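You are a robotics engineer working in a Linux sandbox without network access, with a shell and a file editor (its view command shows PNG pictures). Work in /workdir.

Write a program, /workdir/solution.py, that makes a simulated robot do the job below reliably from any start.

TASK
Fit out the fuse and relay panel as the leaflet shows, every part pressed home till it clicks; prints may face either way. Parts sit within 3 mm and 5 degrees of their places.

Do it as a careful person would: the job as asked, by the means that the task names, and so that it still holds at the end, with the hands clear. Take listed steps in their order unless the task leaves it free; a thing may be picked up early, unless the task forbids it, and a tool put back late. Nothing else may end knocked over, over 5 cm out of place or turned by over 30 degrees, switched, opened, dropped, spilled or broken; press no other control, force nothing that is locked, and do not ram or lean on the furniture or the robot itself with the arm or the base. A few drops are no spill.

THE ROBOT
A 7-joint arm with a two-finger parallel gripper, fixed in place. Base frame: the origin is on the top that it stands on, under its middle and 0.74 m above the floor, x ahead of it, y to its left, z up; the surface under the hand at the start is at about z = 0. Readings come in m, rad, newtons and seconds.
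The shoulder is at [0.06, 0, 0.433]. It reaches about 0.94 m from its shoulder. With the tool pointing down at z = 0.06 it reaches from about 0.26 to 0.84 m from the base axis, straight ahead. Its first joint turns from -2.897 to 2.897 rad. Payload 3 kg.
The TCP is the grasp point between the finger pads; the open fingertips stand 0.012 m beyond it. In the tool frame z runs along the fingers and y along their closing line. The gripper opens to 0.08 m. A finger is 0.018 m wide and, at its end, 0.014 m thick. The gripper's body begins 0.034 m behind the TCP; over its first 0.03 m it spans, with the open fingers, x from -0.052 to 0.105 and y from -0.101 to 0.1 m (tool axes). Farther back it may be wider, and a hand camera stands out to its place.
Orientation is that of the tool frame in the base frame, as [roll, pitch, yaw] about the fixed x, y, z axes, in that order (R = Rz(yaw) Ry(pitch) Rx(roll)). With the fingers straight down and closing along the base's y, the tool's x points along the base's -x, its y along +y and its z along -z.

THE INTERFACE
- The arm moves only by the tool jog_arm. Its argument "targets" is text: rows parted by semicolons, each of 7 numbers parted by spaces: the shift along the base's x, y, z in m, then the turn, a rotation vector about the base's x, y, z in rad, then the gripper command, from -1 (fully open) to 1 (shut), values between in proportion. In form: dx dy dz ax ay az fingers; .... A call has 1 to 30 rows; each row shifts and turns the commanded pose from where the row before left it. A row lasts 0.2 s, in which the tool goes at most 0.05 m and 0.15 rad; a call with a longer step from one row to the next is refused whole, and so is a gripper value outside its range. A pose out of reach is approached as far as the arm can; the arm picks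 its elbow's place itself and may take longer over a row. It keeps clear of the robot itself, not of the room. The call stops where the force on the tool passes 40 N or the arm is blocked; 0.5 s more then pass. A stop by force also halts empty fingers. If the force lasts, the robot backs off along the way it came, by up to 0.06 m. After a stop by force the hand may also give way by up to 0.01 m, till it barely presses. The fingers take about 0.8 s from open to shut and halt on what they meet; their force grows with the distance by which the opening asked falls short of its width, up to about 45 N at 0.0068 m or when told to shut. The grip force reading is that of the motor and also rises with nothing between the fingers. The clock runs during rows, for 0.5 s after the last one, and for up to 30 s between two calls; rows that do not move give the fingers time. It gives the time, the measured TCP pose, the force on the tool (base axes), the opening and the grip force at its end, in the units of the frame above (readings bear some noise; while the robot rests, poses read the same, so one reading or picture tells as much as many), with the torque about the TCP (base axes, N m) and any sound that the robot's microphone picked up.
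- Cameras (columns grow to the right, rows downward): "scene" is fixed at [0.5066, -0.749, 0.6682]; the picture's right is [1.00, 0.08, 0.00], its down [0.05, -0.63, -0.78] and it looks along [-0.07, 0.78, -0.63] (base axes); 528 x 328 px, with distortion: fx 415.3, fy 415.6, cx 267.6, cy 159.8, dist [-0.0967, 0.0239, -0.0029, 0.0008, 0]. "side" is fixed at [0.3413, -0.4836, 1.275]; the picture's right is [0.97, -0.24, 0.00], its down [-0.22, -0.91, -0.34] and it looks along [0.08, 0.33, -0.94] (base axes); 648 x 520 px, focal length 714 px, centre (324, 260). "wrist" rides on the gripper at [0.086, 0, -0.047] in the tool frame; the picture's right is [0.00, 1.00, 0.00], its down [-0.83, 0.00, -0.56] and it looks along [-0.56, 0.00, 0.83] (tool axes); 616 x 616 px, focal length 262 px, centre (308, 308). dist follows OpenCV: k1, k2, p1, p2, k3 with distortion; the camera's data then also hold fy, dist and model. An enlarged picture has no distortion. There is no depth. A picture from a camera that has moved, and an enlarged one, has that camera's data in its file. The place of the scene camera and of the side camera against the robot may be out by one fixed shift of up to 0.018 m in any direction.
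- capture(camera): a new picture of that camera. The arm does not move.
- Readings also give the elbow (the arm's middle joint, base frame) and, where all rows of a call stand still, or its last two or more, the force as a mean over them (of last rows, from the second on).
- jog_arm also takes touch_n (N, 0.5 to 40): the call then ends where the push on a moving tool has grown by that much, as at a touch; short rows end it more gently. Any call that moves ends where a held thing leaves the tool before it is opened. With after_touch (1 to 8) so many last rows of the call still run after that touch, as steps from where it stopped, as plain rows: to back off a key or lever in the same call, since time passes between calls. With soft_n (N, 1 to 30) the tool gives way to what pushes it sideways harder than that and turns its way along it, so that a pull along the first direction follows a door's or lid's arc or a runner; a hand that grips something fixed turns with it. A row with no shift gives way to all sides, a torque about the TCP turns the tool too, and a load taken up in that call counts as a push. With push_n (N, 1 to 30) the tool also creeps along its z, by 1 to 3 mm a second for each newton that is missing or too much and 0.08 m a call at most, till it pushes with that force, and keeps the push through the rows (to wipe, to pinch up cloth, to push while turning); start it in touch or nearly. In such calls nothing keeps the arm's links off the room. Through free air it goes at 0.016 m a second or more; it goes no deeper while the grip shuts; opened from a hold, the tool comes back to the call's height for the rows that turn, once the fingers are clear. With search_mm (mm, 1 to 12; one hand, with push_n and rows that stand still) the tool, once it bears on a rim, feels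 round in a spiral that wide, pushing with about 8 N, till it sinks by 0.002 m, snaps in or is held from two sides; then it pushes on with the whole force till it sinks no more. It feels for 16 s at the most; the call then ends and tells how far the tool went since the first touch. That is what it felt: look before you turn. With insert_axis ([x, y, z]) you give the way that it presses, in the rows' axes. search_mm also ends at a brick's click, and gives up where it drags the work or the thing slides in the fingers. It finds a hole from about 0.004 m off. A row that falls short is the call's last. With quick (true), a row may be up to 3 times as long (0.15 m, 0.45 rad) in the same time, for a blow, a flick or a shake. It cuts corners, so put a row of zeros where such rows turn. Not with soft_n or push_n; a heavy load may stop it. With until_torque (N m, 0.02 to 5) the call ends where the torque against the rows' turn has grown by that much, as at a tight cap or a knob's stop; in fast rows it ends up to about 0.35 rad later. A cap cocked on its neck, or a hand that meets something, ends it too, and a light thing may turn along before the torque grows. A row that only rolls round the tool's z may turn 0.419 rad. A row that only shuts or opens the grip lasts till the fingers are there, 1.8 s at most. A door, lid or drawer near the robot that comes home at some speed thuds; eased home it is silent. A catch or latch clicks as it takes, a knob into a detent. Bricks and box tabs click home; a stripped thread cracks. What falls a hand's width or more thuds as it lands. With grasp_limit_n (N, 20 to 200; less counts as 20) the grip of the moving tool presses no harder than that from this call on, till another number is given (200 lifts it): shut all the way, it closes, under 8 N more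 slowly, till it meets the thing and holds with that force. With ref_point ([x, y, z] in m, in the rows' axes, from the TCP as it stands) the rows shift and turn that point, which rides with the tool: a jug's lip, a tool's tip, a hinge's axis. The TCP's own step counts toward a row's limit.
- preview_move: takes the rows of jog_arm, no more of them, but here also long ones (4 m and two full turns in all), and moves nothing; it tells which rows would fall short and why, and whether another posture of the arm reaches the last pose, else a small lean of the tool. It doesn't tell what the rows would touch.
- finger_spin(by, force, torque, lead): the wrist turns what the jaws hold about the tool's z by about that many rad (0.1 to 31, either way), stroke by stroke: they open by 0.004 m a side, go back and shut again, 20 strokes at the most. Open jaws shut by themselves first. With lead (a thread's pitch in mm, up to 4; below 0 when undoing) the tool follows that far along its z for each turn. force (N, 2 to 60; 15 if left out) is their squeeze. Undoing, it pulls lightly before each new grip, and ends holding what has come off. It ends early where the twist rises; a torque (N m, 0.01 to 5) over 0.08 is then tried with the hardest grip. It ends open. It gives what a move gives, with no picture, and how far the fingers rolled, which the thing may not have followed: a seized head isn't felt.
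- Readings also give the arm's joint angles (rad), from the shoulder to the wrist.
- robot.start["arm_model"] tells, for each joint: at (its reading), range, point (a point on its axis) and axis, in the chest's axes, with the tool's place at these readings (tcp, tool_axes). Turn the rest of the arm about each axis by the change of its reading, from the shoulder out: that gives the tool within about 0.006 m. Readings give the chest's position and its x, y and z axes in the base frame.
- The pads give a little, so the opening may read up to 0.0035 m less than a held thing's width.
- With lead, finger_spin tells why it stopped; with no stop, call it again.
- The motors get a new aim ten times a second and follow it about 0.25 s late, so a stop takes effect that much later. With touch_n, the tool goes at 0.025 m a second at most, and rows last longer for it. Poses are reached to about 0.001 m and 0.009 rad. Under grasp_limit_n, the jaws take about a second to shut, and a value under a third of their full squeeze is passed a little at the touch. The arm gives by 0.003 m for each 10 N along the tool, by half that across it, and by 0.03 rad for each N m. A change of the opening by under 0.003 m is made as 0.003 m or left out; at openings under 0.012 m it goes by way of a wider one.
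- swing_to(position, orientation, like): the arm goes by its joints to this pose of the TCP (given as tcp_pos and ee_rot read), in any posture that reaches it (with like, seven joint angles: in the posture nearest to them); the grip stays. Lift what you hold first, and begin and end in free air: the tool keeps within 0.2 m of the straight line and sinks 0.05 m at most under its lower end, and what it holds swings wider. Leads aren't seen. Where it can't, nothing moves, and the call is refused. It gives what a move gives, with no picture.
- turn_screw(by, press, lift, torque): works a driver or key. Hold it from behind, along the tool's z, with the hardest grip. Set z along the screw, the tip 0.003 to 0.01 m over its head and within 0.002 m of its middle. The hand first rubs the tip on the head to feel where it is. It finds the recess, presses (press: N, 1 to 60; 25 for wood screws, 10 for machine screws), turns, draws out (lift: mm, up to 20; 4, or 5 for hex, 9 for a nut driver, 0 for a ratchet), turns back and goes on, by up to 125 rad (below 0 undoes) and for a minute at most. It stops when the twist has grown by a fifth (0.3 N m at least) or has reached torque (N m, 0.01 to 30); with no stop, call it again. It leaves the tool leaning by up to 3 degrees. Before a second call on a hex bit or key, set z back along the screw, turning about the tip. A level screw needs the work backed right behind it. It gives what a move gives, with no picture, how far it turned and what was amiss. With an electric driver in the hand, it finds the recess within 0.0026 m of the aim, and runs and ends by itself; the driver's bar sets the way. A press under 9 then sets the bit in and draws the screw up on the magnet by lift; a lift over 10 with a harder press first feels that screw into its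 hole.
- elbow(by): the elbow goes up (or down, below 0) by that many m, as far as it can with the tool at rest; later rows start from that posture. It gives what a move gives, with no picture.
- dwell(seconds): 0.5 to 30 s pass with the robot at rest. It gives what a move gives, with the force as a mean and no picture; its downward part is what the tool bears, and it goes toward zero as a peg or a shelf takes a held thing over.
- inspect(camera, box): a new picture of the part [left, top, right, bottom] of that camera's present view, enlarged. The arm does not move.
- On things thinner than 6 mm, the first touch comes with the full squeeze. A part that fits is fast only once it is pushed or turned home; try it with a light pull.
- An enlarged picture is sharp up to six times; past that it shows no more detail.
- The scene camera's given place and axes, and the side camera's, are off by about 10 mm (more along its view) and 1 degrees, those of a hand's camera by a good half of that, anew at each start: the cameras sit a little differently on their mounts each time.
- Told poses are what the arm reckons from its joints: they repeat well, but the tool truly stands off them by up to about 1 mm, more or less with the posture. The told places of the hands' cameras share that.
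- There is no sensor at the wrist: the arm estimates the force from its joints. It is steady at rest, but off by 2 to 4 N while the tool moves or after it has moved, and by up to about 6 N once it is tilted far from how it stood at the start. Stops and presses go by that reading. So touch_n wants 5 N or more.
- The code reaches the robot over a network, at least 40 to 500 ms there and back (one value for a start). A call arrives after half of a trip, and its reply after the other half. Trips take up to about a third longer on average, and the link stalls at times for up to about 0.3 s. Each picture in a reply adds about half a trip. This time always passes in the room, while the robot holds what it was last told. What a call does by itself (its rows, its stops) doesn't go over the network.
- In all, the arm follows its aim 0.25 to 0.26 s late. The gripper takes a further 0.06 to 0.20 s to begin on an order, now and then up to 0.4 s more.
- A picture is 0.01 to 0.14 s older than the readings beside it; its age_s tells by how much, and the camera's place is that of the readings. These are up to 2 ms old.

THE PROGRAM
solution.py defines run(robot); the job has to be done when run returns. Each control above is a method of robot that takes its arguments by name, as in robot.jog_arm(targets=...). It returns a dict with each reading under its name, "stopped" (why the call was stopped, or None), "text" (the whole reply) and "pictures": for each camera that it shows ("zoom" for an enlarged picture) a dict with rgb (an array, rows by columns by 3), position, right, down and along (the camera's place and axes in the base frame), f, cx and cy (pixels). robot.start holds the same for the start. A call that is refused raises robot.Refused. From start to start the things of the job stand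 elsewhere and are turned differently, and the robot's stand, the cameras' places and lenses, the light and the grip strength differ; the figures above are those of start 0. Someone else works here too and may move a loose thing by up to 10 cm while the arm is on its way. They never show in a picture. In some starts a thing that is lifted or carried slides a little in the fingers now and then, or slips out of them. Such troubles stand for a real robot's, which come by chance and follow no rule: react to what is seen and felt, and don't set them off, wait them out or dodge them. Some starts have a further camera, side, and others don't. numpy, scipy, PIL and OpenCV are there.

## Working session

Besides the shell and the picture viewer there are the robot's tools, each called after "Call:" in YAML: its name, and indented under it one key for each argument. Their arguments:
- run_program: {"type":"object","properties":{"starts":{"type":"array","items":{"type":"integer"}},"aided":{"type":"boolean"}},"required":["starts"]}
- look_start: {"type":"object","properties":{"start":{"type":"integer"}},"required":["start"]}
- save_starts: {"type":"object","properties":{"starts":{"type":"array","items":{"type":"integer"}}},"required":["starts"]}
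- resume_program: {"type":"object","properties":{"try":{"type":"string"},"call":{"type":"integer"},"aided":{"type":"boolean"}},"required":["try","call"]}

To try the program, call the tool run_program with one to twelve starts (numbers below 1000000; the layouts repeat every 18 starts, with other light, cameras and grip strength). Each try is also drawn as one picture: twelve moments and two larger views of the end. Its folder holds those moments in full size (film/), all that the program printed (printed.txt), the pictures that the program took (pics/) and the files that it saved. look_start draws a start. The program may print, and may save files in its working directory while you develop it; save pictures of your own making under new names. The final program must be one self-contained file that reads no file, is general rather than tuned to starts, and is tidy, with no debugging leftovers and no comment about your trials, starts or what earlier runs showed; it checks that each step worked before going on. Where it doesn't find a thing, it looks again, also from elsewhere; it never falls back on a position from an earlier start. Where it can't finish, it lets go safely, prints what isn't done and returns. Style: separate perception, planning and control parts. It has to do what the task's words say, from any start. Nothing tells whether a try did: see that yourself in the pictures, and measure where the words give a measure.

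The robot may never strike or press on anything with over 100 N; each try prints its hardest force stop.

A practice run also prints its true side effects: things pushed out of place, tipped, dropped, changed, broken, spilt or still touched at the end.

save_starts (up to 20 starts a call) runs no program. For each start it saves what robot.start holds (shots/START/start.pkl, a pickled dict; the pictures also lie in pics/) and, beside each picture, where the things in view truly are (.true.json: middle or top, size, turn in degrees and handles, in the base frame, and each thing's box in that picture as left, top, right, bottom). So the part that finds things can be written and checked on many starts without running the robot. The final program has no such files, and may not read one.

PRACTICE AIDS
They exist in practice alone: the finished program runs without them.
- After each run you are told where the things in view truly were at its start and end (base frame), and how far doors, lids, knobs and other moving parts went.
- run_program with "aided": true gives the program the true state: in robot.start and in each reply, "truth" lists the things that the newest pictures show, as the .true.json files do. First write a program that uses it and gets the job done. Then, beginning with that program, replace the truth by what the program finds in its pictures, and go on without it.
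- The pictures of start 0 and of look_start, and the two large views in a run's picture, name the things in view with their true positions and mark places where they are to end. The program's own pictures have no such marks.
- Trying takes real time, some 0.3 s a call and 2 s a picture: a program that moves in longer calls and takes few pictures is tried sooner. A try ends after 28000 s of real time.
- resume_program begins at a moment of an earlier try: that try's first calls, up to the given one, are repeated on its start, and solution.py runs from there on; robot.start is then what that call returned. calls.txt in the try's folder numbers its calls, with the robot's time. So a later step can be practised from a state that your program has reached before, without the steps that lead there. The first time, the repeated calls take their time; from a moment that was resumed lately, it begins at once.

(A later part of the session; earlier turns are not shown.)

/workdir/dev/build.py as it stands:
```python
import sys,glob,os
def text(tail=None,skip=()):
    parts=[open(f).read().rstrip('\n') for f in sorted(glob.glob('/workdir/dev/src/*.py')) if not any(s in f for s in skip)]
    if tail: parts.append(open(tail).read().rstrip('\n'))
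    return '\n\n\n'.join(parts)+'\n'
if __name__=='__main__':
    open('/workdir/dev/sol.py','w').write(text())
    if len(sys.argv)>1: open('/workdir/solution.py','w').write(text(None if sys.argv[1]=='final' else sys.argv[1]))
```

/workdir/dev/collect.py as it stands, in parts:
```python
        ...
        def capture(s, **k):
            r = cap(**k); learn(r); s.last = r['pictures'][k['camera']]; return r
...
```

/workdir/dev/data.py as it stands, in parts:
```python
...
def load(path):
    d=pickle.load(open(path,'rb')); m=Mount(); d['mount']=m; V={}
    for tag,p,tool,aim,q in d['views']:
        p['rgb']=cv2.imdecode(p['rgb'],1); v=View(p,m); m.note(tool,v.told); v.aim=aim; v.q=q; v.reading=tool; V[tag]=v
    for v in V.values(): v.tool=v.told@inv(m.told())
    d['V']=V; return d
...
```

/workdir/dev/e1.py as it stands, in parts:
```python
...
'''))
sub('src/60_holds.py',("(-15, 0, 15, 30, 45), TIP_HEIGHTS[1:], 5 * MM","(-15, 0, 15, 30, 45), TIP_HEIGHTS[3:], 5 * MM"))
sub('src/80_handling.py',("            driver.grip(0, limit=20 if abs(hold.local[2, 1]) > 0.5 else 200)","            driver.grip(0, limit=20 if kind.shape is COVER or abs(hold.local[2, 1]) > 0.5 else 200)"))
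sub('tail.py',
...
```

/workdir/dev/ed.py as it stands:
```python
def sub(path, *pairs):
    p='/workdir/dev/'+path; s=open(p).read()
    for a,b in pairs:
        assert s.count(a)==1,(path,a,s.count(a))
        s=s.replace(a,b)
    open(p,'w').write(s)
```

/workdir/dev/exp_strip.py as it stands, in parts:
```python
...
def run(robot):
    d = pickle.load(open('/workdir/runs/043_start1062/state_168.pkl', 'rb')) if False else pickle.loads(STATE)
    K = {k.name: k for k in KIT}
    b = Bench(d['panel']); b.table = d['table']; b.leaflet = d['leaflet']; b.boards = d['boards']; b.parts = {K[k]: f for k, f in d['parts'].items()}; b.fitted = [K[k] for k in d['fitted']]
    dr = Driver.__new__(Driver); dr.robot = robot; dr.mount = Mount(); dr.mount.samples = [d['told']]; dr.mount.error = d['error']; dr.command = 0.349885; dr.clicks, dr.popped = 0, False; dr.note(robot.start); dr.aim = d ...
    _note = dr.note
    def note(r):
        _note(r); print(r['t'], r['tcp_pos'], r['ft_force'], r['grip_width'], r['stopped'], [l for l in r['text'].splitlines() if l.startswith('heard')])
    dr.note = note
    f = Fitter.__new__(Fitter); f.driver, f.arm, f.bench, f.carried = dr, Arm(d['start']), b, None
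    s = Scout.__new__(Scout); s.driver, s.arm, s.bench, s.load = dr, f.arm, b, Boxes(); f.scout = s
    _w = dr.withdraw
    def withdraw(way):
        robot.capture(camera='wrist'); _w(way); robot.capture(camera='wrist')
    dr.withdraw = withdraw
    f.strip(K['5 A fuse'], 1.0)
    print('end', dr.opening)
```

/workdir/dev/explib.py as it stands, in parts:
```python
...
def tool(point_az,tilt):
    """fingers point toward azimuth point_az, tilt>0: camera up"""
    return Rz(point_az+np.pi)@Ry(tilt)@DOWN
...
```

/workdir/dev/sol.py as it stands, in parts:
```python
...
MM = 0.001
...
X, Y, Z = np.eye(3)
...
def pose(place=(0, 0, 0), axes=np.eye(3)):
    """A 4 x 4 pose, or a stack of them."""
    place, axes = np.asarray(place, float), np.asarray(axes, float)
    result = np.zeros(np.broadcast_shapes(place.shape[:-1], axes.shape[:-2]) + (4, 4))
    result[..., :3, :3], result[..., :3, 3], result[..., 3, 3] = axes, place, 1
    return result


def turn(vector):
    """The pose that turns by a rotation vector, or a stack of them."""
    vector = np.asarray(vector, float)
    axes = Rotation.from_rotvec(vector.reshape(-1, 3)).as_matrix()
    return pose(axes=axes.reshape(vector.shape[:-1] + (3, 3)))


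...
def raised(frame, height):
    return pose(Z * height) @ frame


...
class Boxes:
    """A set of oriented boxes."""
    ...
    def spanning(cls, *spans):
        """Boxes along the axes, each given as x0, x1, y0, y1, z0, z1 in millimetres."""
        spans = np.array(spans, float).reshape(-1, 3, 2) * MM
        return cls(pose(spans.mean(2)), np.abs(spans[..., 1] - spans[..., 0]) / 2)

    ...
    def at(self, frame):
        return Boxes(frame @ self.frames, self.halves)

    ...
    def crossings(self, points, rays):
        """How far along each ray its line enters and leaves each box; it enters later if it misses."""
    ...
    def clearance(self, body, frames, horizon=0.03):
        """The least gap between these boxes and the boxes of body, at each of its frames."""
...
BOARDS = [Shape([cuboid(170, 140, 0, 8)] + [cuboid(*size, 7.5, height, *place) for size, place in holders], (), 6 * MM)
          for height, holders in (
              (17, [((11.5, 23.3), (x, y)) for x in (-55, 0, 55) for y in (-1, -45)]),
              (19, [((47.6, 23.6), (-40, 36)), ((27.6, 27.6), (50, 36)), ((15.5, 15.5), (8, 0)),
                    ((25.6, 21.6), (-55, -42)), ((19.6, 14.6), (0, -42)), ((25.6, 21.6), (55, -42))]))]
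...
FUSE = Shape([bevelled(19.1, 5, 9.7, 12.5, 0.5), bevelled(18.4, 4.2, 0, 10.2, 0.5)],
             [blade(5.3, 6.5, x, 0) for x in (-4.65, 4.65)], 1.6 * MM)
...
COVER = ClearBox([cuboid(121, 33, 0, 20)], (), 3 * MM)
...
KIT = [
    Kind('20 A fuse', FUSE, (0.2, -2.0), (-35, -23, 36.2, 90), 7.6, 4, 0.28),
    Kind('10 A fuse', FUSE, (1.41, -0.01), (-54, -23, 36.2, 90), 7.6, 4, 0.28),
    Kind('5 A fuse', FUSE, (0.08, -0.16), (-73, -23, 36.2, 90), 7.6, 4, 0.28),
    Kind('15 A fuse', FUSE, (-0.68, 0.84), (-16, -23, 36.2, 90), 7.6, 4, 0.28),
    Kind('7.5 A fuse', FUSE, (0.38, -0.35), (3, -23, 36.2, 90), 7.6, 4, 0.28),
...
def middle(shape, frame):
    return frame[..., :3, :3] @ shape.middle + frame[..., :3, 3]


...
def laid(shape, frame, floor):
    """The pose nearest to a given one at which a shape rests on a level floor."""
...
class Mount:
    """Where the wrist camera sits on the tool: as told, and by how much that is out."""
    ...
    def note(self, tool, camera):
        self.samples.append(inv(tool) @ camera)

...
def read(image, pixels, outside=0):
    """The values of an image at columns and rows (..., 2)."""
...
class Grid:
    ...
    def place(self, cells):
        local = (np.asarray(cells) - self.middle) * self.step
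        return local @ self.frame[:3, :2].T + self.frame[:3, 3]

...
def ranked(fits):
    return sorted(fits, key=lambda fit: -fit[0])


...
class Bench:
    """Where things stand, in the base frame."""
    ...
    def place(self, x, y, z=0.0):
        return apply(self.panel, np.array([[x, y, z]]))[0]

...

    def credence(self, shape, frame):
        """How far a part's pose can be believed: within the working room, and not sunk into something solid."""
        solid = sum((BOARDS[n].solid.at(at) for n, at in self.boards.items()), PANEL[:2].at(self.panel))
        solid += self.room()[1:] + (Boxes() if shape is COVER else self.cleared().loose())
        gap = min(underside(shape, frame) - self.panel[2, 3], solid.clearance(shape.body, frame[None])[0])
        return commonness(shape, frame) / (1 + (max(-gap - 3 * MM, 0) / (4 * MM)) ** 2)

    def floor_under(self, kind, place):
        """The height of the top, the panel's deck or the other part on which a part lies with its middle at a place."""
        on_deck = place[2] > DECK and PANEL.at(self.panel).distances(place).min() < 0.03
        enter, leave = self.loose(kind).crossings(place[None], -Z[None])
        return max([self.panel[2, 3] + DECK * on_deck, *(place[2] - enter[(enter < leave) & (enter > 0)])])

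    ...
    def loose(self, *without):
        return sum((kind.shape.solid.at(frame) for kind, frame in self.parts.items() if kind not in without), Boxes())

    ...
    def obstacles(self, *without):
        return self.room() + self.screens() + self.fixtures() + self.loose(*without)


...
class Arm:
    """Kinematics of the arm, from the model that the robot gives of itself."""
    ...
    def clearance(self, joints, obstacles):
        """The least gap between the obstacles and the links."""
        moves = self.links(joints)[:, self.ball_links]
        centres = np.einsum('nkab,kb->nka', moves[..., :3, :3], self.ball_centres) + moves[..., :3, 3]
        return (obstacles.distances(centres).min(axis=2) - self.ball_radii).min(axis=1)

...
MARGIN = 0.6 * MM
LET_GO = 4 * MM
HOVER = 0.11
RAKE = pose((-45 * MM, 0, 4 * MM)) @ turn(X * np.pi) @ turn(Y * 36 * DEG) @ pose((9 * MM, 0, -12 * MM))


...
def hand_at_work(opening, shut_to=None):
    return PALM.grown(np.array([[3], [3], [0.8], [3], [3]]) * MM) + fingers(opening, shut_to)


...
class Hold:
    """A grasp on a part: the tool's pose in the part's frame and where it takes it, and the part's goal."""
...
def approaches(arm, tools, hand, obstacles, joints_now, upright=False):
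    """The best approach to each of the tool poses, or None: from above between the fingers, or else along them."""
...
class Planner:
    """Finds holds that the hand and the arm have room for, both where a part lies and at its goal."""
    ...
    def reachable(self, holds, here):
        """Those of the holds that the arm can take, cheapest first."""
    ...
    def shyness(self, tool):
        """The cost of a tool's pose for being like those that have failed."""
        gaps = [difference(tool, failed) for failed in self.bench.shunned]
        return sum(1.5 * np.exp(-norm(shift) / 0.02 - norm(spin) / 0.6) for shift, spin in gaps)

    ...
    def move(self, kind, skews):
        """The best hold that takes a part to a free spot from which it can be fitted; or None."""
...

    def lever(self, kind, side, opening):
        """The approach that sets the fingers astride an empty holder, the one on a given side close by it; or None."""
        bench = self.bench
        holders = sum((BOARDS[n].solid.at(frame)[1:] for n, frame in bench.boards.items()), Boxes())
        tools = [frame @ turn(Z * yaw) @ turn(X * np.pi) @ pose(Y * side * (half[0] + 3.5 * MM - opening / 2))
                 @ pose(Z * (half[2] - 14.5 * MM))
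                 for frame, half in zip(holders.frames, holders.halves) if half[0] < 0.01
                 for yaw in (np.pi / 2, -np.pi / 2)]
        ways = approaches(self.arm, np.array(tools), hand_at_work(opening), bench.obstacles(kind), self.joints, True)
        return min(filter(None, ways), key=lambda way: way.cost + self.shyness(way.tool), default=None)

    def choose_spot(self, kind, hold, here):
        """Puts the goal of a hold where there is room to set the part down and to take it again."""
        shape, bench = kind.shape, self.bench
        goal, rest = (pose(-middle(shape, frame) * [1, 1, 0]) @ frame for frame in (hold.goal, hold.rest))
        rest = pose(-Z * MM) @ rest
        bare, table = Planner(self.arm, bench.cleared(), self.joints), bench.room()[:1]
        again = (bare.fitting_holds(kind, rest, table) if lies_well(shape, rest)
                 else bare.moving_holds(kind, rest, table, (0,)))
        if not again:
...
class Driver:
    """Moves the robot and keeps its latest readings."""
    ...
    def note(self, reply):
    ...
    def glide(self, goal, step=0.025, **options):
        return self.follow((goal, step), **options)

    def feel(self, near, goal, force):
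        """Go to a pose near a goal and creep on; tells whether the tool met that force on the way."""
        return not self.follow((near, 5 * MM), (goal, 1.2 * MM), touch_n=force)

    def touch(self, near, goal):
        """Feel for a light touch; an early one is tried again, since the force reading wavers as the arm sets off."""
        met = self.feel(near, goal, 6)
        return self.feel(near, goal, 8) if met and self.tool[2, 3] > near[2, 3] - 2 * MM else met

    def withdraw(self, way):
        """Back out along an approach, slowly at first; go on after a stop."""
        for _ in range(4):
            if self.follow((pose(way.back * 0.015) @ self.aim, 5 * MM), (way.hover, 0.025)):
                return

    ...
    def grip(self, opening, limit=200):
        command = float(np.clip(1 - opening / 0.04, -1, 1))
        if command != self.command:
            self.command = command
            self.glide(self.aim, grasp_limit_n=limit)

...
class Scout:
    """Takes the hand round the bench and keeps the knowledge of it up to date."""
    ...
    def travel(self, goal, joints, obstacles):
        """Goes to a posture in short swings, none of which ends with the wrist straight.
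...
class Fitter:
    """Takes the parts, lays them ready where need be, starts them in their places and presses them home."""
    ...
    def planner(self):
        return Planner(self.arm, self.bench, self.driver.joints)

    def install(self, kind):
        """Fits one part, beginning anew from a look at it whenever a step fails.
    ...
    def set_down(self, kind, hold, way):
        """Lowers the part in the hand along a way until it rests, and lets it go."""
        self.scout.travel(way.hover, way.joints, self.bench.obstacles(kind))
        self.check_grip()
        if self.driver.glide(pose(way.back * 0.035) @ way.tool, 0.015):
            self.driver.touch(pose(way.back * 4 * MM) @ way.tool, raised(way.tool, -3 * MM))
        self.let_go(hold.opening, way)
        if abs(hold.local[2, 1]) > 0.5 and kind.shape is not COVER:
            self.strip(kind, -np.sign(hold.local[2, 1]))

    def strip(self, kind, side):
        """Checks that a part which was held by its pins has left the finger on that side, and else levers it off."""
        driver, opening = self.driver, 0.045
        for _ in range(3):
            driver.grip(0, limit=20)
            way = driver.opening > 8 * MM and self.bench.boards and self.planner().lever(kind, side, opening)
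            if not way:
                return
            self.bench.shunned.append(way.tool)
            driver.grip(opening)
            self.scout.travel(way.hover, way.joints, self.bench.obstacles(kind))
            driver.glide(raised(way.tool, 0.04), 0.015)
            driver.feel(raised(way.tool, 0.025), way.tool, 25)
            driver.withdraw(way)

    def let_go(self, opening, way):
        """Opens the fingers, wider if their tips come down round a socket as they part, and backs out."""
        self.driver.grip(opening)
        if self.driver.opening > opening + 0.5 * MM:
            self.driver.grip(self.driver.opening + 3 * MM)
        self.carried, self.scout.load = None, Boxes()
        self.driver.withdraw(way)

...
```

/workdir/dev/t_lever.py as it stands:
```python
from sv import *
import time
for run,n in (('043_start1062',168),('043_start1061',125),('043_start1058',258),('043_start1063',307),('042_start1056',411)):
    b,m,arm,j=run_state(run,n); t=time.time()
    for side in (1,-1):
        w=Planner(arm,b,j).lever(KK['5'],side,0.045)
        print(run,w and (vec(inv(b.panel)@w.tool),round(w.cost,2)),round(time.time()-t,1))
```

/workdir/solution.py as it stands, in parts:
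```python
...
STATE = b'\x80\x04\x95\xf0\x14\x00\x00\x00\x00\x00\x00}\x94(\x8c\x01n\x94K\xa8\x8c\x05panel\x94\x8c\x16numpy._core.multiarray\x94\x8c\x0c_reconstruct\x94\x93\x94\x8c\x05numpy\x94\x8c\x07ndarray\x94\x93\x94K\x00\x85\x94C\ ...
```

Call:
resume_program:
  try: "043_start1062"
  call: 183

```text
start 1062: the program ran to its end; ended at 348 s after 27 calls; force stops 1, the hardest at 40 N; side effects: fp fuse0 is still touched; picture: runs/044_start1062/film.png
truly, at the start (base frame, m): five amp fuse middle [0.329, 0.08, 0.01], turned -148.0 degrees; ten amp fuse middle [0.342, -0.192, 0.002], turned -68.0 degrees; twenty amp fuse middle [0.421, -0.141, 0.002], turned -166.0 degrees; fifteen amp fuse middle [0.556, -0.157, 0.01], turned 66.0 degrees; seven and a half amp fuse middle [0.325, -0.041, 0.002], turned 162.0 degrees; thirty amp fuse middle [0.346, 0.025, 0.01], turned 56.0 degrees; starter relay middle [0.469, -0.155, 0.01], turned 57.0 degrees; lamp relay middle [0.694, -0.126, 0.01], turned -146.0 degrees; flasher unit middle [0.574, 0.013, 0.013], turned 63.0 degrees; ignition unit middle [0.719, -0.157, 0.015], turned 36.0 degrees; diode block middle [0.779, -0.089, 0.007], turned -49.0 degrees; test port bung middle [0.554, -0.268, 0.009], turned 1.0 degrees; fuse cover middle [0.406, 0.129, 0.018], turned 121.0 degrees; leaflet middle [0.654, 0.191, 0.133], turned -52.0 degrees; fuse parts board middle [0.354, 0.116, 0.009], turned -56.0 degrees; freeze spray can middle [0.396, 0.537, 0.103], turned -37.0 degrees
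truly, at the end (base frame, m): five amp fuse middle [0.384, 0.072, 0.125], turned 177.0 degrees; ten amp fuse middle [0.462, -0.027, 0.039], turned 135.0 degrees; twenty amp fuse middle [0.476, -0.04, 0.039], turned 135.0 degrees; fifteen amp fuse middle [0.556, -0.157, 0.01], turned 66.0 degrees; seven and a half amp fuse middle [0.325, -0.041, 0.002], turned 162.0 degrees; thirty amp fuse middle [0.346, 0.025, 0.01], turned 56.0 degrees; starter relay middle [0.469, -0.155, 0.01], turned 57.0 degrees; lamp relay middle [0.694, -0.126, 0.01], turned -146.0 degrees; flasher unit middle [0.574, 0.013, 0.013], turned 63.0 degrees; ignition unit middle [0.719, -0.157, 0.015], turned 36.0 degrees; diode block middle [0.779, -0.089, 0.007], turned -49.0 degrees; test port bung middle [0.554, -0.268, 0.009], turned 1.0 degrees; fuse cover middle [0.406, 0.129, 0.018], turned 121.0 degrees; fuse parts board middle [0.354, 0.116, 0.009], turned -56.0 degrees; leaflet middle [0.654, 0.191, 0.133], turned -52.0 degrees; relay parts board middle [0.671, -0.238, 0.01], turned -42.0 degrees
292.9 [0.4864, -0.304, 0.1239] [-0.9, -0.6, 0.2] 0.0175 None []
294.1 [0.4863, -0.304, 0.1238] [-1.0, -0.5, 0.2] 0.0453 None []
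295.7 [0.6691, -0.2353, 0.1309] [-0.9, 0.8, 0.7] 0.0453 None []
297.3 [0.6693, -0.2353, 0.0605] [0.8, 0.7, 1.3] 0.0453 None []
302.8 [0.6699, -0.2356, 0.0237] [-0.3, -1.0, 6.8] 0.0453 None []
305.0 [0.6696, -0.2348, 0.131] [0.0, -0.7, 0.3] 0.0453 None []
310.8 [0.6696, -0.2351, 0.1307] [-0.1, -0.7, 0.3] 0.0175 None []
312.1 [0.6697, -0.2351, 0.1306] [-0.1, -0.7, 0.4] 0.0453 None []
314.2 [0.6749, -0.2382, 0.128] [-0.2, -0.2, 0.7] 0.0453 None []
316.4 [0.68, -0.2426, 0.1283] [-0.7, 0.4, -0.3] 0.0453 None []
318.5 [0.6858, -0.2509, 0.1306] [-0.1, -0.9, -0.4] 0.0453 None []
320.2 [0.6862, -0.2502, 0.0606] [0.5, -0.2, 1.1] 0.0453 None []
325.6 [0.686, -0.2502, 0.0233] [-3.3, 0.4, 7.3] 0.0458 None []
327.8 [0.6859, -0.2499, 0.1303] [-0.9, 0.0, -0.6] 0.0453 None []
333.6 [0.6861, -0.2504, 0.1305] [-0.9, 0.5, -0.5] 0.0175 None []
334.7 [0.6861, -0.2504, 0.1304] [-0.9, 0.5, -0.5] 0.0453 None []
336.8 [0.5869, -0.0033, 0.117] [-0.2, -1.0, -0.2] 0.0453 None []
338.8 [0.3916, 0.0601, 0.1314] [0.2, -0.5, 0.0] 0.0453 None []
340.4 [0.3908, 0.0601, 0.0613] [-0.6, -0.9, -0.2] 0.0453 None []
345.8 [0.3916, 0.0601, 0.0226] [-1.0, 1.2, 6.8] 0.0455 None []
348.1 [0.3917, 0.0601, 0.1311] [-0.1, -0.2, -0.3] 0.0453 None []
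end 0.0453
```

```bash
cd /workdir/runs/044_start1062; python3 - <<'E'
import cv2,glob,numpy as np,os
ps=sorted(glob.glob('pics/*_wrist.png'),key=lambda p:int(os.path.basename(p).split('_')[0]))[-6:]
print(ps)
ims=[cv2.resize(cv2.imread(p)[340:560,220:500],None,fx=2.2,fy=2.2,interpolation=cv2.INTER_CUBIC) for p in ps]
cv2.imwrite('/tmp/w62.png',np.vstack([np.hstack(ims[0::2]),np.hstack(ims[1::2])]))
E
```

```text
['pics/220_wrist.png', 'pics/222_wrist.png', 'pics/231_wrist.png', 'pics/234_wrist.png', 'pics/242_wrist.png', 'pics/244_wrist.png']
```

View /tmp/w62.png

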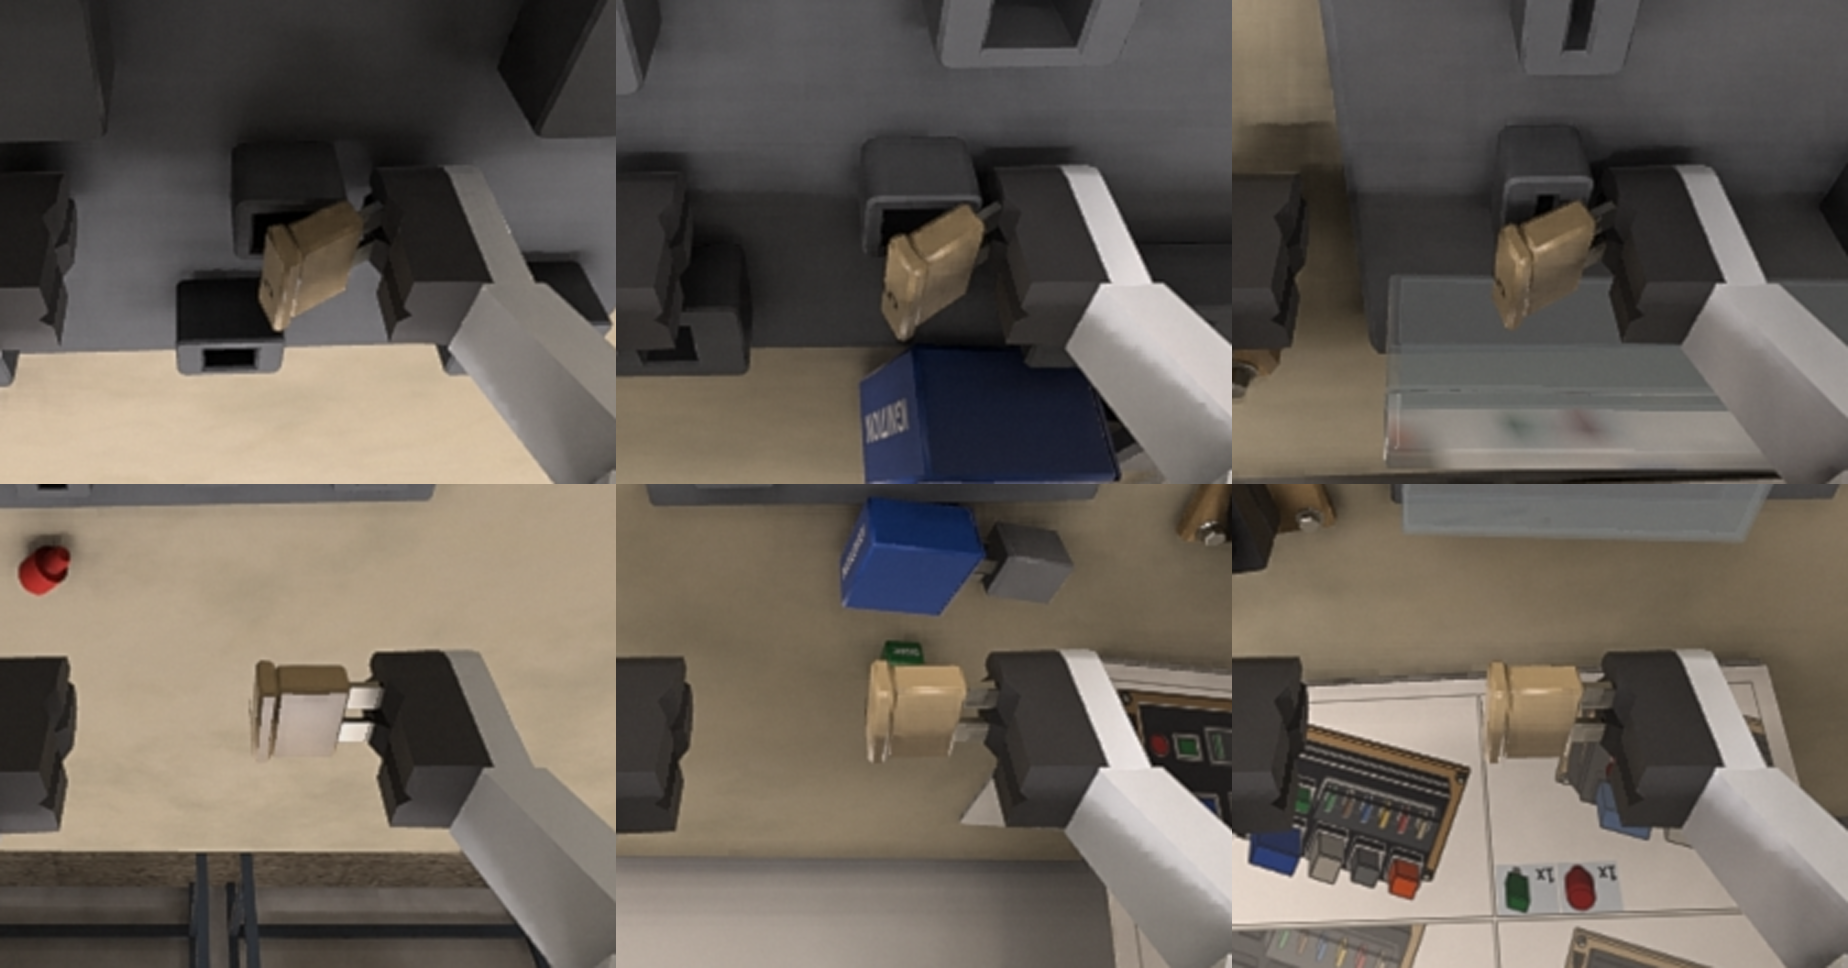

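```bash
cd /workdir/dev; python3 - <<'E'
import re
p='src/60_holds.py'; t=open(p).read()
a=t.index("    def lever("); b=t.index("    def choose_spot(")
t=t[:a]+'''    def wipe(self, kind, side):
        """The approaches to both ends of a stroke in which a holder brushes past the finger on one side; or None."""
        bench, hand, options = self.bench, hand_at_work(WIPING), []
        there = bench.obstacles(kind)
        stuck = Boxes.spanning((-15, 15, side * 5, side * WIPING / 2 / MM, 7, 13))
        holders = sum((BOARDS[n].solid.at(frame)[1:] for n, frame in bench.boards.items()), Boxes())
        for (frame, half), yaw, sense in itertools.product(zip(holders.frames, holders.halves), (1, -1), (1, -1)):
            offset = [0, side * (half[0] + 3.5 * MM - WIPING / 2), half[2] - 14.5 * MM]
            along = X * sense * (half[1] + np.linspace(18, -12, 5)[:, None] * MM)
            way = frame @ turn(Z * yaw * np.pi / 2) @ turn(X * np.pi) @ pose(offset + along)
            if there.clearance(hand, way).min() > MARGIN and there.clearance(stuck, way[:1])[0] > 0:
                down, up = approaches(self.arm, way[[0, -1]], hand, there, self.joints, upright=True)
                if down and up:
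                    options.append((down.cost + self.shyness(down.tool), down, up))
        return ranked(options)[-1][1:] if options else None

'''+t[b:]
t=t.replace("HOVER = 0.11\n","HOVER = 0.11\nWIPING = 45 * MM\n")
open(p,'w').write(t)
p='src/80_handling.py'; t=open(p).read()
a=t.index("    def strip("); b=t.index("    def let_go(")
t=t[:a]+'''    def strip(self, kind, side):
        """Checks that a fuse which was held by its blades has left the finger on that side, and else wipes it off."""
        driver = self.driver
        for _ in range(3):
            driver.grip(0, limit=20)
            stroke = driver.opening > 8 * MM and self.planner().wipe(kind, side)
            if not stroke:
                return
            down, up = stroke
            self.bench.shunned.append(down.tool)
            driver.grip(WIPING)
            self.scout.travel(down.hover, down.joints, self.bench.obstacles(kind))
            if driver.glide(raised(down.tool, 0.035), 0.015) and not driver.touch(raised(down.tool, 0.02), down.tool):
                driver.feel(driver.aim, up.tool, 25)
            driver.withdraw(up)

'''+t[b:]
t=t.replace("if abs(hold.local[2, 1]) > 0.5 and kind.shape is not COVER:","if kind.shape is FUSE and abs(hold.local[2, 1]) > 0.5:")
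open(p,'w').write(t)
E
cat > mk_strip.py <<'E'
import sys; sys.path.insert(0,'/workdir/dev')
import build, pickle
d=open('/workdir/runs/043_start1062/state_168.pkl','rb').read()
t=build.text('/workdir/dev/exp_strip.py').replace("pickle.load(open('/workdir/runs/043_start1062/state_168.pkl', 'rb')) if False else ","")+'STATE = %r\n'%d
open('/workdir/solution.py','w').write(t)
E
python3 mk_strip.py; python3 build.py; awk 'length>120' sol.py; grep -n "def ranked" -A2 src/34_fit.py; sed -i "s/w=Planner(arm,b,j).lever(KK\['5'\],side,0.045)/w=Planner(arm,b,j).wipe(KK['5'],side); w=w and w[0]/" t_lever.py; python3 t_lever.py
```

```text
258:def ranked(fits):
259-    return sorted(fits, key=lambda fit: -fit[0])
260-
043_start1062 (array([ 194.3,  -39.8,   21.1,  130.8, -123.6,   -0. ]), np.float64(0.16)) 0.1
043_start1062 (array([ 182. ,  -40.5,   21.1,  130.8, -123.6,   -0. ]), np.float64(0.16)) 0.2
043_start1061 (array([ 191.1,  -43.6,   21.6,  127.1, -127.3,    0. ]), np.float64(0.16)) 0.1
043_start1061 (array([ 178.7,  -43.6,   21.6,  127.1, -127.3,    0. ]), np.float64(0.15)) 0.2
043_start1058 (array([ 191.5,  -43.5,   20.9,  127.2, -127.4,    0.1]), np.float64(0.15)) 0.1
043_start1058 (array([ 179.1,  -43.5,   20.9,  127.2, -127.4,    0.1]), np.float64(0.15)) 0.2
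043_start1063 (array([ 169.9, -208.4,   21.9,  101.2,  148.8,   -0. ]), np.float64(0.15)) 0.1
043_start1063 (array([ 181.5, -203.9,   21.9,  101.2,  148.8,   -0. ]), np.float64(0.15)) 0.2
042_start1056 (array([ 296.9, -105.3,   22.4,  109. , -143.2,   -0. ]), np.float64(0.2)) 0.1
042_start1056 (array([ 285. , -102. ,   22.4,  109. , -143.2,   -0. ]), np.float64(0.2)) 0.1
```

Call:
resume_program:
  try: "043_start1062"
  call: 183

```text
start 1062: the program ran to its end; ended at 351 s after 26 calls; force stops 0; side effects: fp fuse0 is still touched; picture: runs/045_start1062/film.png
truly, at the start (base frame, m): five amp fuse middle [0.329, 0.08, 0.01], turned -148.0 degrees; ten amp fuse middle [0.342, -0.192, 0.002], turned -68.0 degrees; twenty amp fuse middle [0.421, -0.141, 0.002], turned -166.0 degrees; fifteen amp fuse middle [0.556, -0.157, 0.01], turned 66.0 degrees; seven and a half amp fuse middle [0.325, -0.041, 0.002], turned 162.0 degrees; thirty amp fuse middle [0.346, 0.025, 0.01], turned 56.0 degrees; starter relay middle [0.469, -0.155, 0.01], turned 57.0 degrees; lamp relay middle [0.694, -0.126, 0.01], turned -146.0 degrees; flasher unit middle [0.574, 0.013, 0.013], turned 63.0 degrees; ignition unit middle [0.719, -0.157, 0.015], turned 36.0 degrees; diode block middle [0.779, -0.089, 0.007], turned -49.0 degrees; test port bung middle [0.554, -0.268, 0.009], turned 1.0 degrees; fuse cover middle [0.406, 0.129, 0.018], turned 121.0 degrees; leaflet middle [0.654, 0.191, 0.133], turned -52.0 degrees; fuse parts board middle [0.354, 0.116, 0.009], turned -56.0 degrees; freeze spray can middle [0.396, 0.537, 0.103], turned -37.0 degrees
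truly, at the end (base frame, m): five amp fuse middle [0.74, -0.248, 0.124], turned 161.0 degrees; ten amp fuse middle [0.462, -0.027, 0.039], turned 135.0 degrees; twenty amp fuse middle [0.476, -0.04, 0.039], turned 135.0 degrees; fifteen amp fuse middle [0.556, -0.157, 0.01], turned 66.0 degrees; seven and a half amp fuse middle [0.325, -0.041, 0.002], turned 162.0 degrees; thirty amp fuse middle [0.346, 0.025, 0.01], turned 56.0 degrees; starter relay middle [0.469, -0.155, 0.01], turned 57.0 degrees; lamp relay middle [0.702, -0.119, 0.01], turned -134.0 degrees; flasher unit middle [0.574, 0.013, 0.013], turned 63.0 degrees; ignition unit middle [0.734, -0.141, 0.015], turned 45.0 degrees; diode block middle [0.779, -0.089, 0.007], turned -49.0 degrees; test port bung middle [0.554, -0.268, 0.009], turned 1.0 degrees; fuse cover middle [0.406, 0.129, 0.018], turned 121.0 degrees; relay parts board middle [0.688, -0.22, 0.01], turned -44.0 degrees; leaflet middle [0.654, 0.191, 0.133], turned -52.0 degrees
292.9 [0.4864, -0.304, 0.1239] [-0.9, -0.6, 0.2] 0.0175 None []
294.0 [0.4863, -0.304, 0.1238] [-0.9, -0.5, 0.2] 0.0453 None []
295.1 [0.579, -0.2497, 0.1312] [-1.1, 0.3, 0.5] 0.0453 None []
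296.9 [0.579, -0.2495, 0.056] [0.1, -0.4, 0.8] 0.0453 None []
301.5 [0.5788, -0.2497, 0.0204] [-0.1, 0.0, 0.4] 0.0453 None []
307.4 [0.5987, -0.2278, 0.0202] [-2.6, -3.3, 0.7] 0.0453 None []
309.6 [0.5989, -0.2265, 0.1307] [0.5, -0.3, -0.3] 0.0453 None []
315.4 [0.599, -0.2266, 0.1304] [0.2, -0.3, -0.3] 0.0175 None []
316.8 [0.599, -0.2266, 0.1303] [0.2, -0.4, -0.3] 0.0444 None []
318.3 [0.6612, -0.323, 0.1308] [0.2, 0.6, -0.5] 0.0444 None []
320.1 [0.6612, -0.3229, 0.0557] [0.2, -0.4, 0.9] 0.0444 None []
324.7 [0.661, -0.3227, 0.0205] [0.4, -0.5, 0.7] 0.0444 None []
330.5 [0.6811, -0.3, 0.0202] [-0.4, 1.5, 2.0] 0.0444 None []
332.9 [0.6811, -0.3003, 0.1306] [-1.2, -0.1, 0.5] 0.0444 None []
338.7 [0.6812, -0.3003, 0.1303] [-1.3, -0.1, 0.5] 0.0175 None []
340.1 [0.6812, -0.3003, 0.1302] [-1.3, -0.1, 0.4] 0.0453 None []
341.7 [0.7501, -0.2161, 0.1302] [-0.3, -0.9, 0.0] 0.0453 None []
343.6 [0.75, -0.2167, 0.056] [-0.7, -0.4, -0.4] 0.0453 None []
348.1 [0.7507, -0.2169, 0.0265] [-1.2, 0.1, 2.7] 0.0453 stopped in row 19: the force on the tool changed by as much as was asked; the commanded pose now lies on the row's line, as far along as the tool got []
350.3 [0.7295, -0.238, 0.13] [-0.2, -0.4, -0.9] 0.0453 None []
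end 0.0453
```

```bash
cd /workdir/dev; python3 - <<'E'
p='src/60_holds.py'; t=open(p).read()
a=t.index("    def wipe("); b=t.index("    def choose_spot(")
t=t[:a]+'''    def astride(self, kind):
        """The best hold on an empty holder of the boards, with the fingertips down by its foot; or None."""
        holders = sum((BOARDS[n].solid.at(frame)[1:] for n, frame in self.bench.boards.items()), Boxes())
        holds = [Hold(None, frame @ turn(Z * yaw) @ turn(X * np.pi) @ pose(Z * (half[2] - 14 * MM)),
                      2 * half[0], 2 * half[0] + 9 * MM, None, -100 * half[2])
                 for frame, half in zip(holders.frames, holders.halves) for yaw in (np.pi / 2, -np.pi / 2)
                 if half[0] < 0.02]
        return next(iter(self.reachable(holds, self.bench.obstacles(kind))), None)

'''+t[b:]
t=t.replace("WIPING = 45 * MM\n","")
open(p,'w').write(t)
p='src/80_handling.py'; t=open(p).read()
a=t.index("    def strip("); b=t.index("    def let_go(")
t=t[:a]+'''    def strip(self, kind):
        """Checks that a fuse held by its blades has left the fingers; if not, a pinch on a holder folds it off."""
        driver = self.driver
        for _ in range(3):
            driver.grip(0, limit=20)
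            hold = driver.opening > 8 * MM and self.planner().astride(kind)
            if not hold:
                return
            way = hold.take
            self.bench.shunned.append(way.tool)
            driver.grip(hold.opening)
            self.scout.travel(way.hover, way.joints, self.bench.obstacles(kind))
            if driver.glide(raised(way.tool, 0.035), 0.015) and not driver.feel(raised(way.tool, 0.02), way.tool, 25):
                driver.grip(0)
            self.let_go(hold.opening, way)

'''+t[b:]
t=t.replace("self.strip(kind, -np.sign(hold.local[2, 1]))","self.strip(kind)")
open(p,'w').write(t)
E
sed -i "s/f.strip(K\['5 A fuse'\], 1.0)/f.strip(K['5 A fuse'])/" exp_strip.py
python3 mk_strip.py; python3 build.py; awk 'length>120' sol.py; sed -i "s/w=Planner(arm,b,j).wipe(KK\['5'\],side); w=w and w\[0\]/w=Planner(arm,b,j).astride(KK['5']); print(w.width); w=w and w.take/" t_lever.py; python3 t_lever.py
```

```text
0.025599999999999998
043_start1062 (array([ 189.8,  -68.9,   20.7,  130.8, -123.6,   -0. ]), np.float64(0.16)) 0.1
0.025599999999999998
043_start1062 (array([ 189.8,  -68.9,   20.7,  130.8, -123.6,   -0. ]), np.float64(0.16)) 0.2
0.025599999999999998
043_start1061 (array([ 184.9,  -72.4,   21.1,  127.1, -127.3,    0. ]), np.float64(0.16)) 0.1
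0.025599999999999998
043_start1061 (array([ 184.9,  -72.4,   21.1,  127.1, -127.3,    0. ]), np.float64(0.16)) 0.2
0.025599999999999998
043_start1058 (array([ 185.3,  -72.3,   20.4,  127.2, -127.4,    0.1]), np.float64(0.16)) 0.1
0.025599999999999998
043_start1058 (array([ 185.3,  -72.3,   20.4,  127.2, -127.4,    0.1]), np.float64(0.16)) 0.2
0.025599999999999998
043_start1063 (array([ 165.1, -179.4,   21.4,  101.2,  148.8,   -0. ]), np.float64(0.15)) 0.1
0.025599999999999998
043_start1063 (array([ 165.1, -179.4,   21.4,  101.2,  148.8,   -0. ]), np.float64(0.15)) 0.2
0.025599999999999998
042_start1056 (array([ 192.6,  -46.7,   22. ,  109. , -143.2,   -0. ]), np.float64(0.17)) 0.1
0.025599999999999998
042_start1056 (array([ 192.6,  -46.7,   22. ,  109. , -143.2,   -0. ]), np.float64(0.17)) 0.2
```

Call:
resume_program:
  try: "043_start1062"
  call: 183

```text
start 1062: the program ran to its end; ended at 315 s after 11 calls; force stops 0; side effects: none; picture: runs/046_start1062/film.png
truly, at the start (base frame, m): five amp fuse middle [0.329, 0.08, 0.01], turned -148.0 degrees; ten amp fuse middle [0.342, -0.192, 0.002], turned -68.0 degrees; twenty amp fuse middle [0.421, -0.141, 0.002], turned -166.0 degrees; fifteen amp fuse middle [0.556, -0.157, 0.01], turned 66.0 degrees; seven and a half amp fuse middle [0.325, -0.041, 0.002], turned 162.0 degrees; thirty amp fuse middle [0.346, 0.025, 0.01], turned 56.0 degrees; starter relay middle [0.469, -0.155, 0.01], turned 57.0 degrees; lamp relay middle [0.694, -0.126, 0.01], turned -146.0 degrees; flasher unit middle [0.574, 0.013, 0.013], turned 63.0 degrees; ignition unit middle [0.719, -0.157, 0.015], turned 36.0 degrees; diode block middle [0.779, -0.089, 0.007], turned -49.0 degrees; test port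 bung middle [0.554, -0.268, 0.009], turned 1.0 degrees; fuse cover middle [0.406, 0.129, 0.018], turned 121.0 degrees; leaflet middle [0.654, 0.191, 0.133], turned -52.0 degrees; fuse parts board middle [0.354, 0.116, 0.009], turned -56.0 degrees; freeze spray can middle [0.396, 0.537, 0.103], turned -37.0 degrees
truly, at the end (base frame, m): five amp fuse middle [0.608, -0.237, 0.021], turned -42.0 degrees; ten amp fuse middle [0.462, -0.027, 0.039], turned 135.0 degrees; twenty amp fuse middle [0.476, -0.04, 0.039], turned 135.0 degrees; fifteen amp fuse middle [0.556, -0.157, 0.01], turned 66.0 degrees; seven and a half amp fuse middle [0.325, -0.041, 0.002], turned 162.0 degrees; thirty amp fuse middle [0.346, 0.025, 0.01], turned 56.0 degrees; starter relay middle [0.469, -0.155, 0.01], turned 57.0 degrees; lamp relay middle [0.694, -0.125, 0.01], turned -146.0 degrees; flasher unit middle [0.574, 0.013, 0.013], turned 63.0 degrees; ignition unit middle [0.719, -0.157, 0.015], turned 37.0 degrees; diode block middle [0.779, -0.089, 0.007], turned -49.0 degrees; test port bung middle [0.554, -0.268, 0.009], turned 1.0 degrees; fuse cover middle [0.406, 0.129, 0.018], turned 121.0 degrees; relay parts board middle [0.671, -0.237, 0.01], turned -42.0 degrees; leaflet middle [0.654, 0.191, 0.133], turned -52.0 degrees; fuse parts board middle [0.354, 0.116, 0.009], turned -56.0 degrees
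292.9 [0.4864, -0.304, 0.1239] [-0.9, -0.6, 0.2] 0.0175 None []
294.0 [0.4863, -0.304, 0.1239] [-0.9, -0.5, 0.1] 0.0345 None []
295.9 [0.602, -0.2324, 0.1301] [-0.3, 0.0, 0.3] 0.0345 None []
298.5 [0.6026, -0.2321, 0.0553] [-0.1, -0.6, -0.4] 0.0345 None []
303.3 [0.6037, -0.2327, 0.0235] [-0.4, 0.4, 7.5] 0.0343 None []
308.9 [0.603, -0.2318, 0.0235] [-2.8, 2.2, 7.6] 0.0255 None []
310.8 [0.6029, -0.2317, 0.0234] [0.2, -0.3, 0.2] 0.0345 None []
313.0 [0.6026, -0.2321, 0.1308] [-0.9, 0.4, -0.4] 0.0345 None []
315.2 [0.6027, -0.2322, 0.1304] [-1.1, 0.4, -0.4] 0.0 None []
end 0.0
```

```bash
cd /workdir/dev; python3 - <<'E'
from ed import sub
sub('src/40_bench.py',('''    def credence(self, shape, frame):''','''    def holders(self):
        return sum((BOARDS[n].solid.at(frame)[1:] for n, frame in self.boards.items()), Boxes())

    def credence(self, shape, frame):'''),
('''        """The height of the top, the panel's deck or the other part on which a part lies with its middle at a place."""''','''        """The height of the top, deck, other part or holder on which a part lies with its middle at a place."""'''),
('''        enter, leave = self.loose(kind).crossings(place[None], -Z[None])''','''        below = self.loose(kind) + (self.holders() if kind.shape is FUSE else Boxes())
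        enter, leave = below.crossings(place[None], -Z[None])'''))
sub('src/60_holds.py',('''        holders = sum((BOARDS[n].solid.at(frame)[1:] for n, frame in self.bench.boards.items()), Boxes())
''','''        holders = self.bench.holders()
'''))
p='src/80_handling.py'; t=open(p).read()
a=t.index("    def strip("); b=t.index("    def let_go(")
t=t[:a]+'''    def strip(self, kind, hold):
        """Checks that a fuse held by its blades has left the fingers; if not, a pinch on a holder folds it off."""
        driver, bench = self.driver, self.bench
        for _ in range(3):
            driver.grip(0, limit=20)
            pinch = driver.opening > 8 * MM and self.planner().astride(kind)
            if not pinch:
                return
            way = pinch.take
            bench.shunned.append(way.tool)
            driver.grip(pinch.opening)
            self.scout.travel(way.hover, way.joints, bench.obstacles(kind))
            if driver.glide(raised(way.tool, 0.035), 0.015) and not driver.feel(raised(way.tool, 0.02), way.tool, 25):
                driver.grip(0)
            self.let_go(pinch.opening, way)
            bench.parts[kind] = hold.rest = laid(kind.shape, way.tool @ inv(hold.local), way.tool[2, 3] - 2.5 * MM)

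'''+t[b:]
t=t.replace("self.strip(kind)","self.strip(kind, hold)")
open(p,'w').write(t)
E
sed -n 80,109p src/20_kit.py
cat > exp_strip.py <<'E'
import pickle
class R:
    def __init__(s, robot): s.robot = robot; s.start = {**robot.start, 'pictures': robot.capture(camera='wrist')['pictures']}
    def __getattr__(s, n): return getattr(s.robot, n)
def run(robot):
    robot = R(robot)
    d = pickle.loads(STATE)
    K = {k.name: k for k in KIT}
    b = Bench(d['panel']); b.table = d['table']; b.leaflet = d['leaflet']; b.boards = d['boards']; b.parts = {K[k]: f for k, f in d['parts'].items()}; b.fitted = [K[k] for k in d['fitted']]
    dr = Driver.__new__(Driver); dr.robot = robot; dr.mount = Mount(); dr.mount.samples = [d['told']]; dr.mount.error = d['error']; dr.command = 0.349885; dr.clicks, dr.popped = 0, False; dr.note(robot.start); dr.aim = dr.tool
    f = Fitter.__new__(Fitter); f.driver, f.arm, f.bench, f.carried = dr, Arm(d['start']), b, None
    s = Scout.__new__(Scout); s.driver, s.arm, s.bench, s.load = dr, f.arm, b, Boxes(); f.scout = s
    s.options, s.scores, s.blanks = {}, {}, {kind: [] for kind in KIT}
    k = K['5 A fuse']
    hold = Planner(f.arm, b, d['joints']).move(k, (0, 15)); print(hold.local.round(3))
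    _e = s.examine
    def examine(kind, bar):
        r = _e(kind, bar); print('examine', r, s.scores.get(kind), middle(kind.shape, b.parts[kind]).round(4), b.parts[kind][2, :3].round(2)); return r
    s.examine = examine
    f.strip(k, hold)
    print('stripped', dr.opening, middle(k.shape, b.parts[k]))
    f.install(k)
    print('end', [k.name for k in b.fitted])
E
python3 mk_strip.py; python3 build.py; awk 'length>120' sol.py; python3 t_lever.py | tail -2
```

```text
def middle(shape, frame):
    return frame[..., :3, :3] @ shape.middle + frame[..., :3, 3]


def moved(shape, frame, move):
    """A shape's pose after a move about its middle, in its own axes."""
    return nudged(frame @ pose(shape.middle), move) @ pose(-shape.middle)


def squared(shape, frame):
    """The same pose, with a round part rolled so that its x is level."""
    return frame @ turn(Z * (heading(frame[2, :2]) - np.pi / 2)) if shape is BUNG else frame


def underside(shape, frame):
    return apply(frame, shape.corners)[:, 2].min()


def lowered(shape, frame, floor):
    return pose(Z * (floor - underside(shape, frame))) @ frame


def laid(shape, frame, floor):
    """The pose nearest to a given one at which a shape rests on a level floor."""
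    frame = squared(shape, frame)
    up = frame[2, :3]
    face = np.sign(up) * (np.arange(3) == np.abs(up).argmax())
    if shape is FUSE and face[1]:
        face = face + 0.042 * Z
    return lowered(shape, moved(shape, frame, [0, 0, 0, *swing_between(face, up)]), floor)
0.025599999999999998
042_start1056 (array([ 192.6,  -46.7,   22. ,  109. , -143.2,   -0. ]), np.float64(0.17)) 0.2
```

Call:
resume_program:
  try: "043_start1062"
  call: 183

```text
start 1062: the program ran to its end; ended at 372 s after 43 calls; force stops 0; side effects: none; picture: runs/047_start1062/film.png
truly, at the start (base frame, m): five amp fuse middle [0.329, 0.08, 0.01], turned -148.0 degrees; ten amp fuse middle [0.342, -0.192, 0.002], turned -68.0 degrees; twenty amp fuse middle [0.421, -0.141, 0.002], turned -166.0 degrees; fifteen amp fuse middle [0.556, -0.157, 0.01], turned 66.0 degrees; seven and a half amp fuse middle [0.325, -0.041, 0.002], turned 162.0 degrees; thirty amp fuse middle [0.346, 0.025, 0.01], turned 56.0 degrees; starter relay middle [0.469, -0.155, 0.01], turned 57.0 degrees; lamp relay middle [0.694, -0.126, 0.01], turned -146.0 degrees; flasher unit middle [0.574, 0.013, 0.013], turned 63.0 degrees; ignition unit middle [0.719, -0.157, 0.015], turned 36.0 degrees; diode block middle [0.779, -0.089, 0.007], turned -49.0 degrees; test port bung middle [0.554, -0.268, 0.009], turned 1.0 degrees; fuse cover middle [0.406, 0.129, 0.018], turned 121.0 degrees; leaflet middle [0.654, 0.191, 0.133], turned -52.0 degrees; fuse parts board middle [0.354, 0.116, 0.009], turned -56.0 degrees; freeze spray can middle [0.396, 0.537, 0.103], turned -37.0 degrees
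truly, at the end (base frame, m): five amp fuse middle [0.448, -0.014, 0.04], turned 135.0 degrees; ten amp fuse middle [0.462, -0.027, 0.039], turned 135.0 degrees; twenty amp fuse middle [0.476, -0.04, 0.039], turned 135.0 degrees; fifteen amp fuse middle [0.556, -0.157, 0.01], turned 66.0 degrees; seven and a half amp fuse middle [0.325, -0.041, 0.002], turned 162.0 degrees; thirty amp fuse middle [0.346, 0.025, 0.01], turned 56.0 degrees; starter relay middle [0.469, -0.155, 0.01], turned 57.0 degrees; lamp relay middle [0.694, -0.126, 0.01], turned -146.0 degrees; flasher unit middle [0.574, 0.013, 0.013], turned 63.0 degrees; ignition unit middle [0.719, -0.157, 0.015], turned 37.0 degrees; diode block middle [0.779, -0.089, 0.007], turned -49.0 degrees; test port bung middle [0.554, -0.268, 0.009], turned 1.0 degrees; fuse cover middle [0.406, 0.129, 0.018], turned 121.0 degrees; fuse parts board middle [0.354, 0.116, 0.009], turned -56.0 degrees; leaflet middle [0.654, 0.191, 0.133], turned -52.0 degrees; relay parts board middle [0.672, -0.238, 0.01], turned -42.0 degrees
[[-1.    -0.    -0.    -0.   ]
 [ 0.    -0.    -1.     0.011]
 [ 0.    -1.     0.     0.003]
 [ 0.     0.     0.     1.   ]]
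stripped 0.0 [ 0.59984863 -0.23027106  0.02021641]
examine True 0.8553577048430956 [ 0.6065 -0.2352  0.0202] [0.   1.   0.04]
end ['20 A fuse', '10 A fuse', '5 A fuse']
```

```bash
cd /workdir/dev; python3 build.py final; cp -r src src_048; cd /workdir; awk 'length>120' solution.py | wc -l; wc -l solution.py; sed -n 1,18p solution.py; grep -nE "open\(|pickle|truth|start [0-9]|trial|TODO|debug" solution.py; python3 -m pyflakes solution.py 2>/dev/null | head; python3 -c "import solution; print('imports')"; python3 - <<'E'
import ast,re
t=open('/workdir/solution.py').read()
names=[n.name for n in ast.walk(ast.parse(t)) if isinstance(n,(ast.FunctionDef,ast.ClassDef))]+re.findall(r'^([A-Z_]+) =',t,re.M)
print([n for n in set(names) if len(re.findall(r'\b'+n+r'\b',t))<2])
E
```

```text
0
2581 solution.py
"""Fits out the fuse and relay panel."""
import contextlib
import copy
import itertools

import cv2
import numpy as np
from numpy.linalg import inv, norm
from scipy import ndimage
from scipy.optimize import least_squares
from scipy.spatial import ConvexHull
from scipy.spatial.transform import Rotation

MM = 0.001
DEG = np.pi / 180


# ======================================================================================
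imports
['run', '__add__', '__len__', '__getitem__']
```

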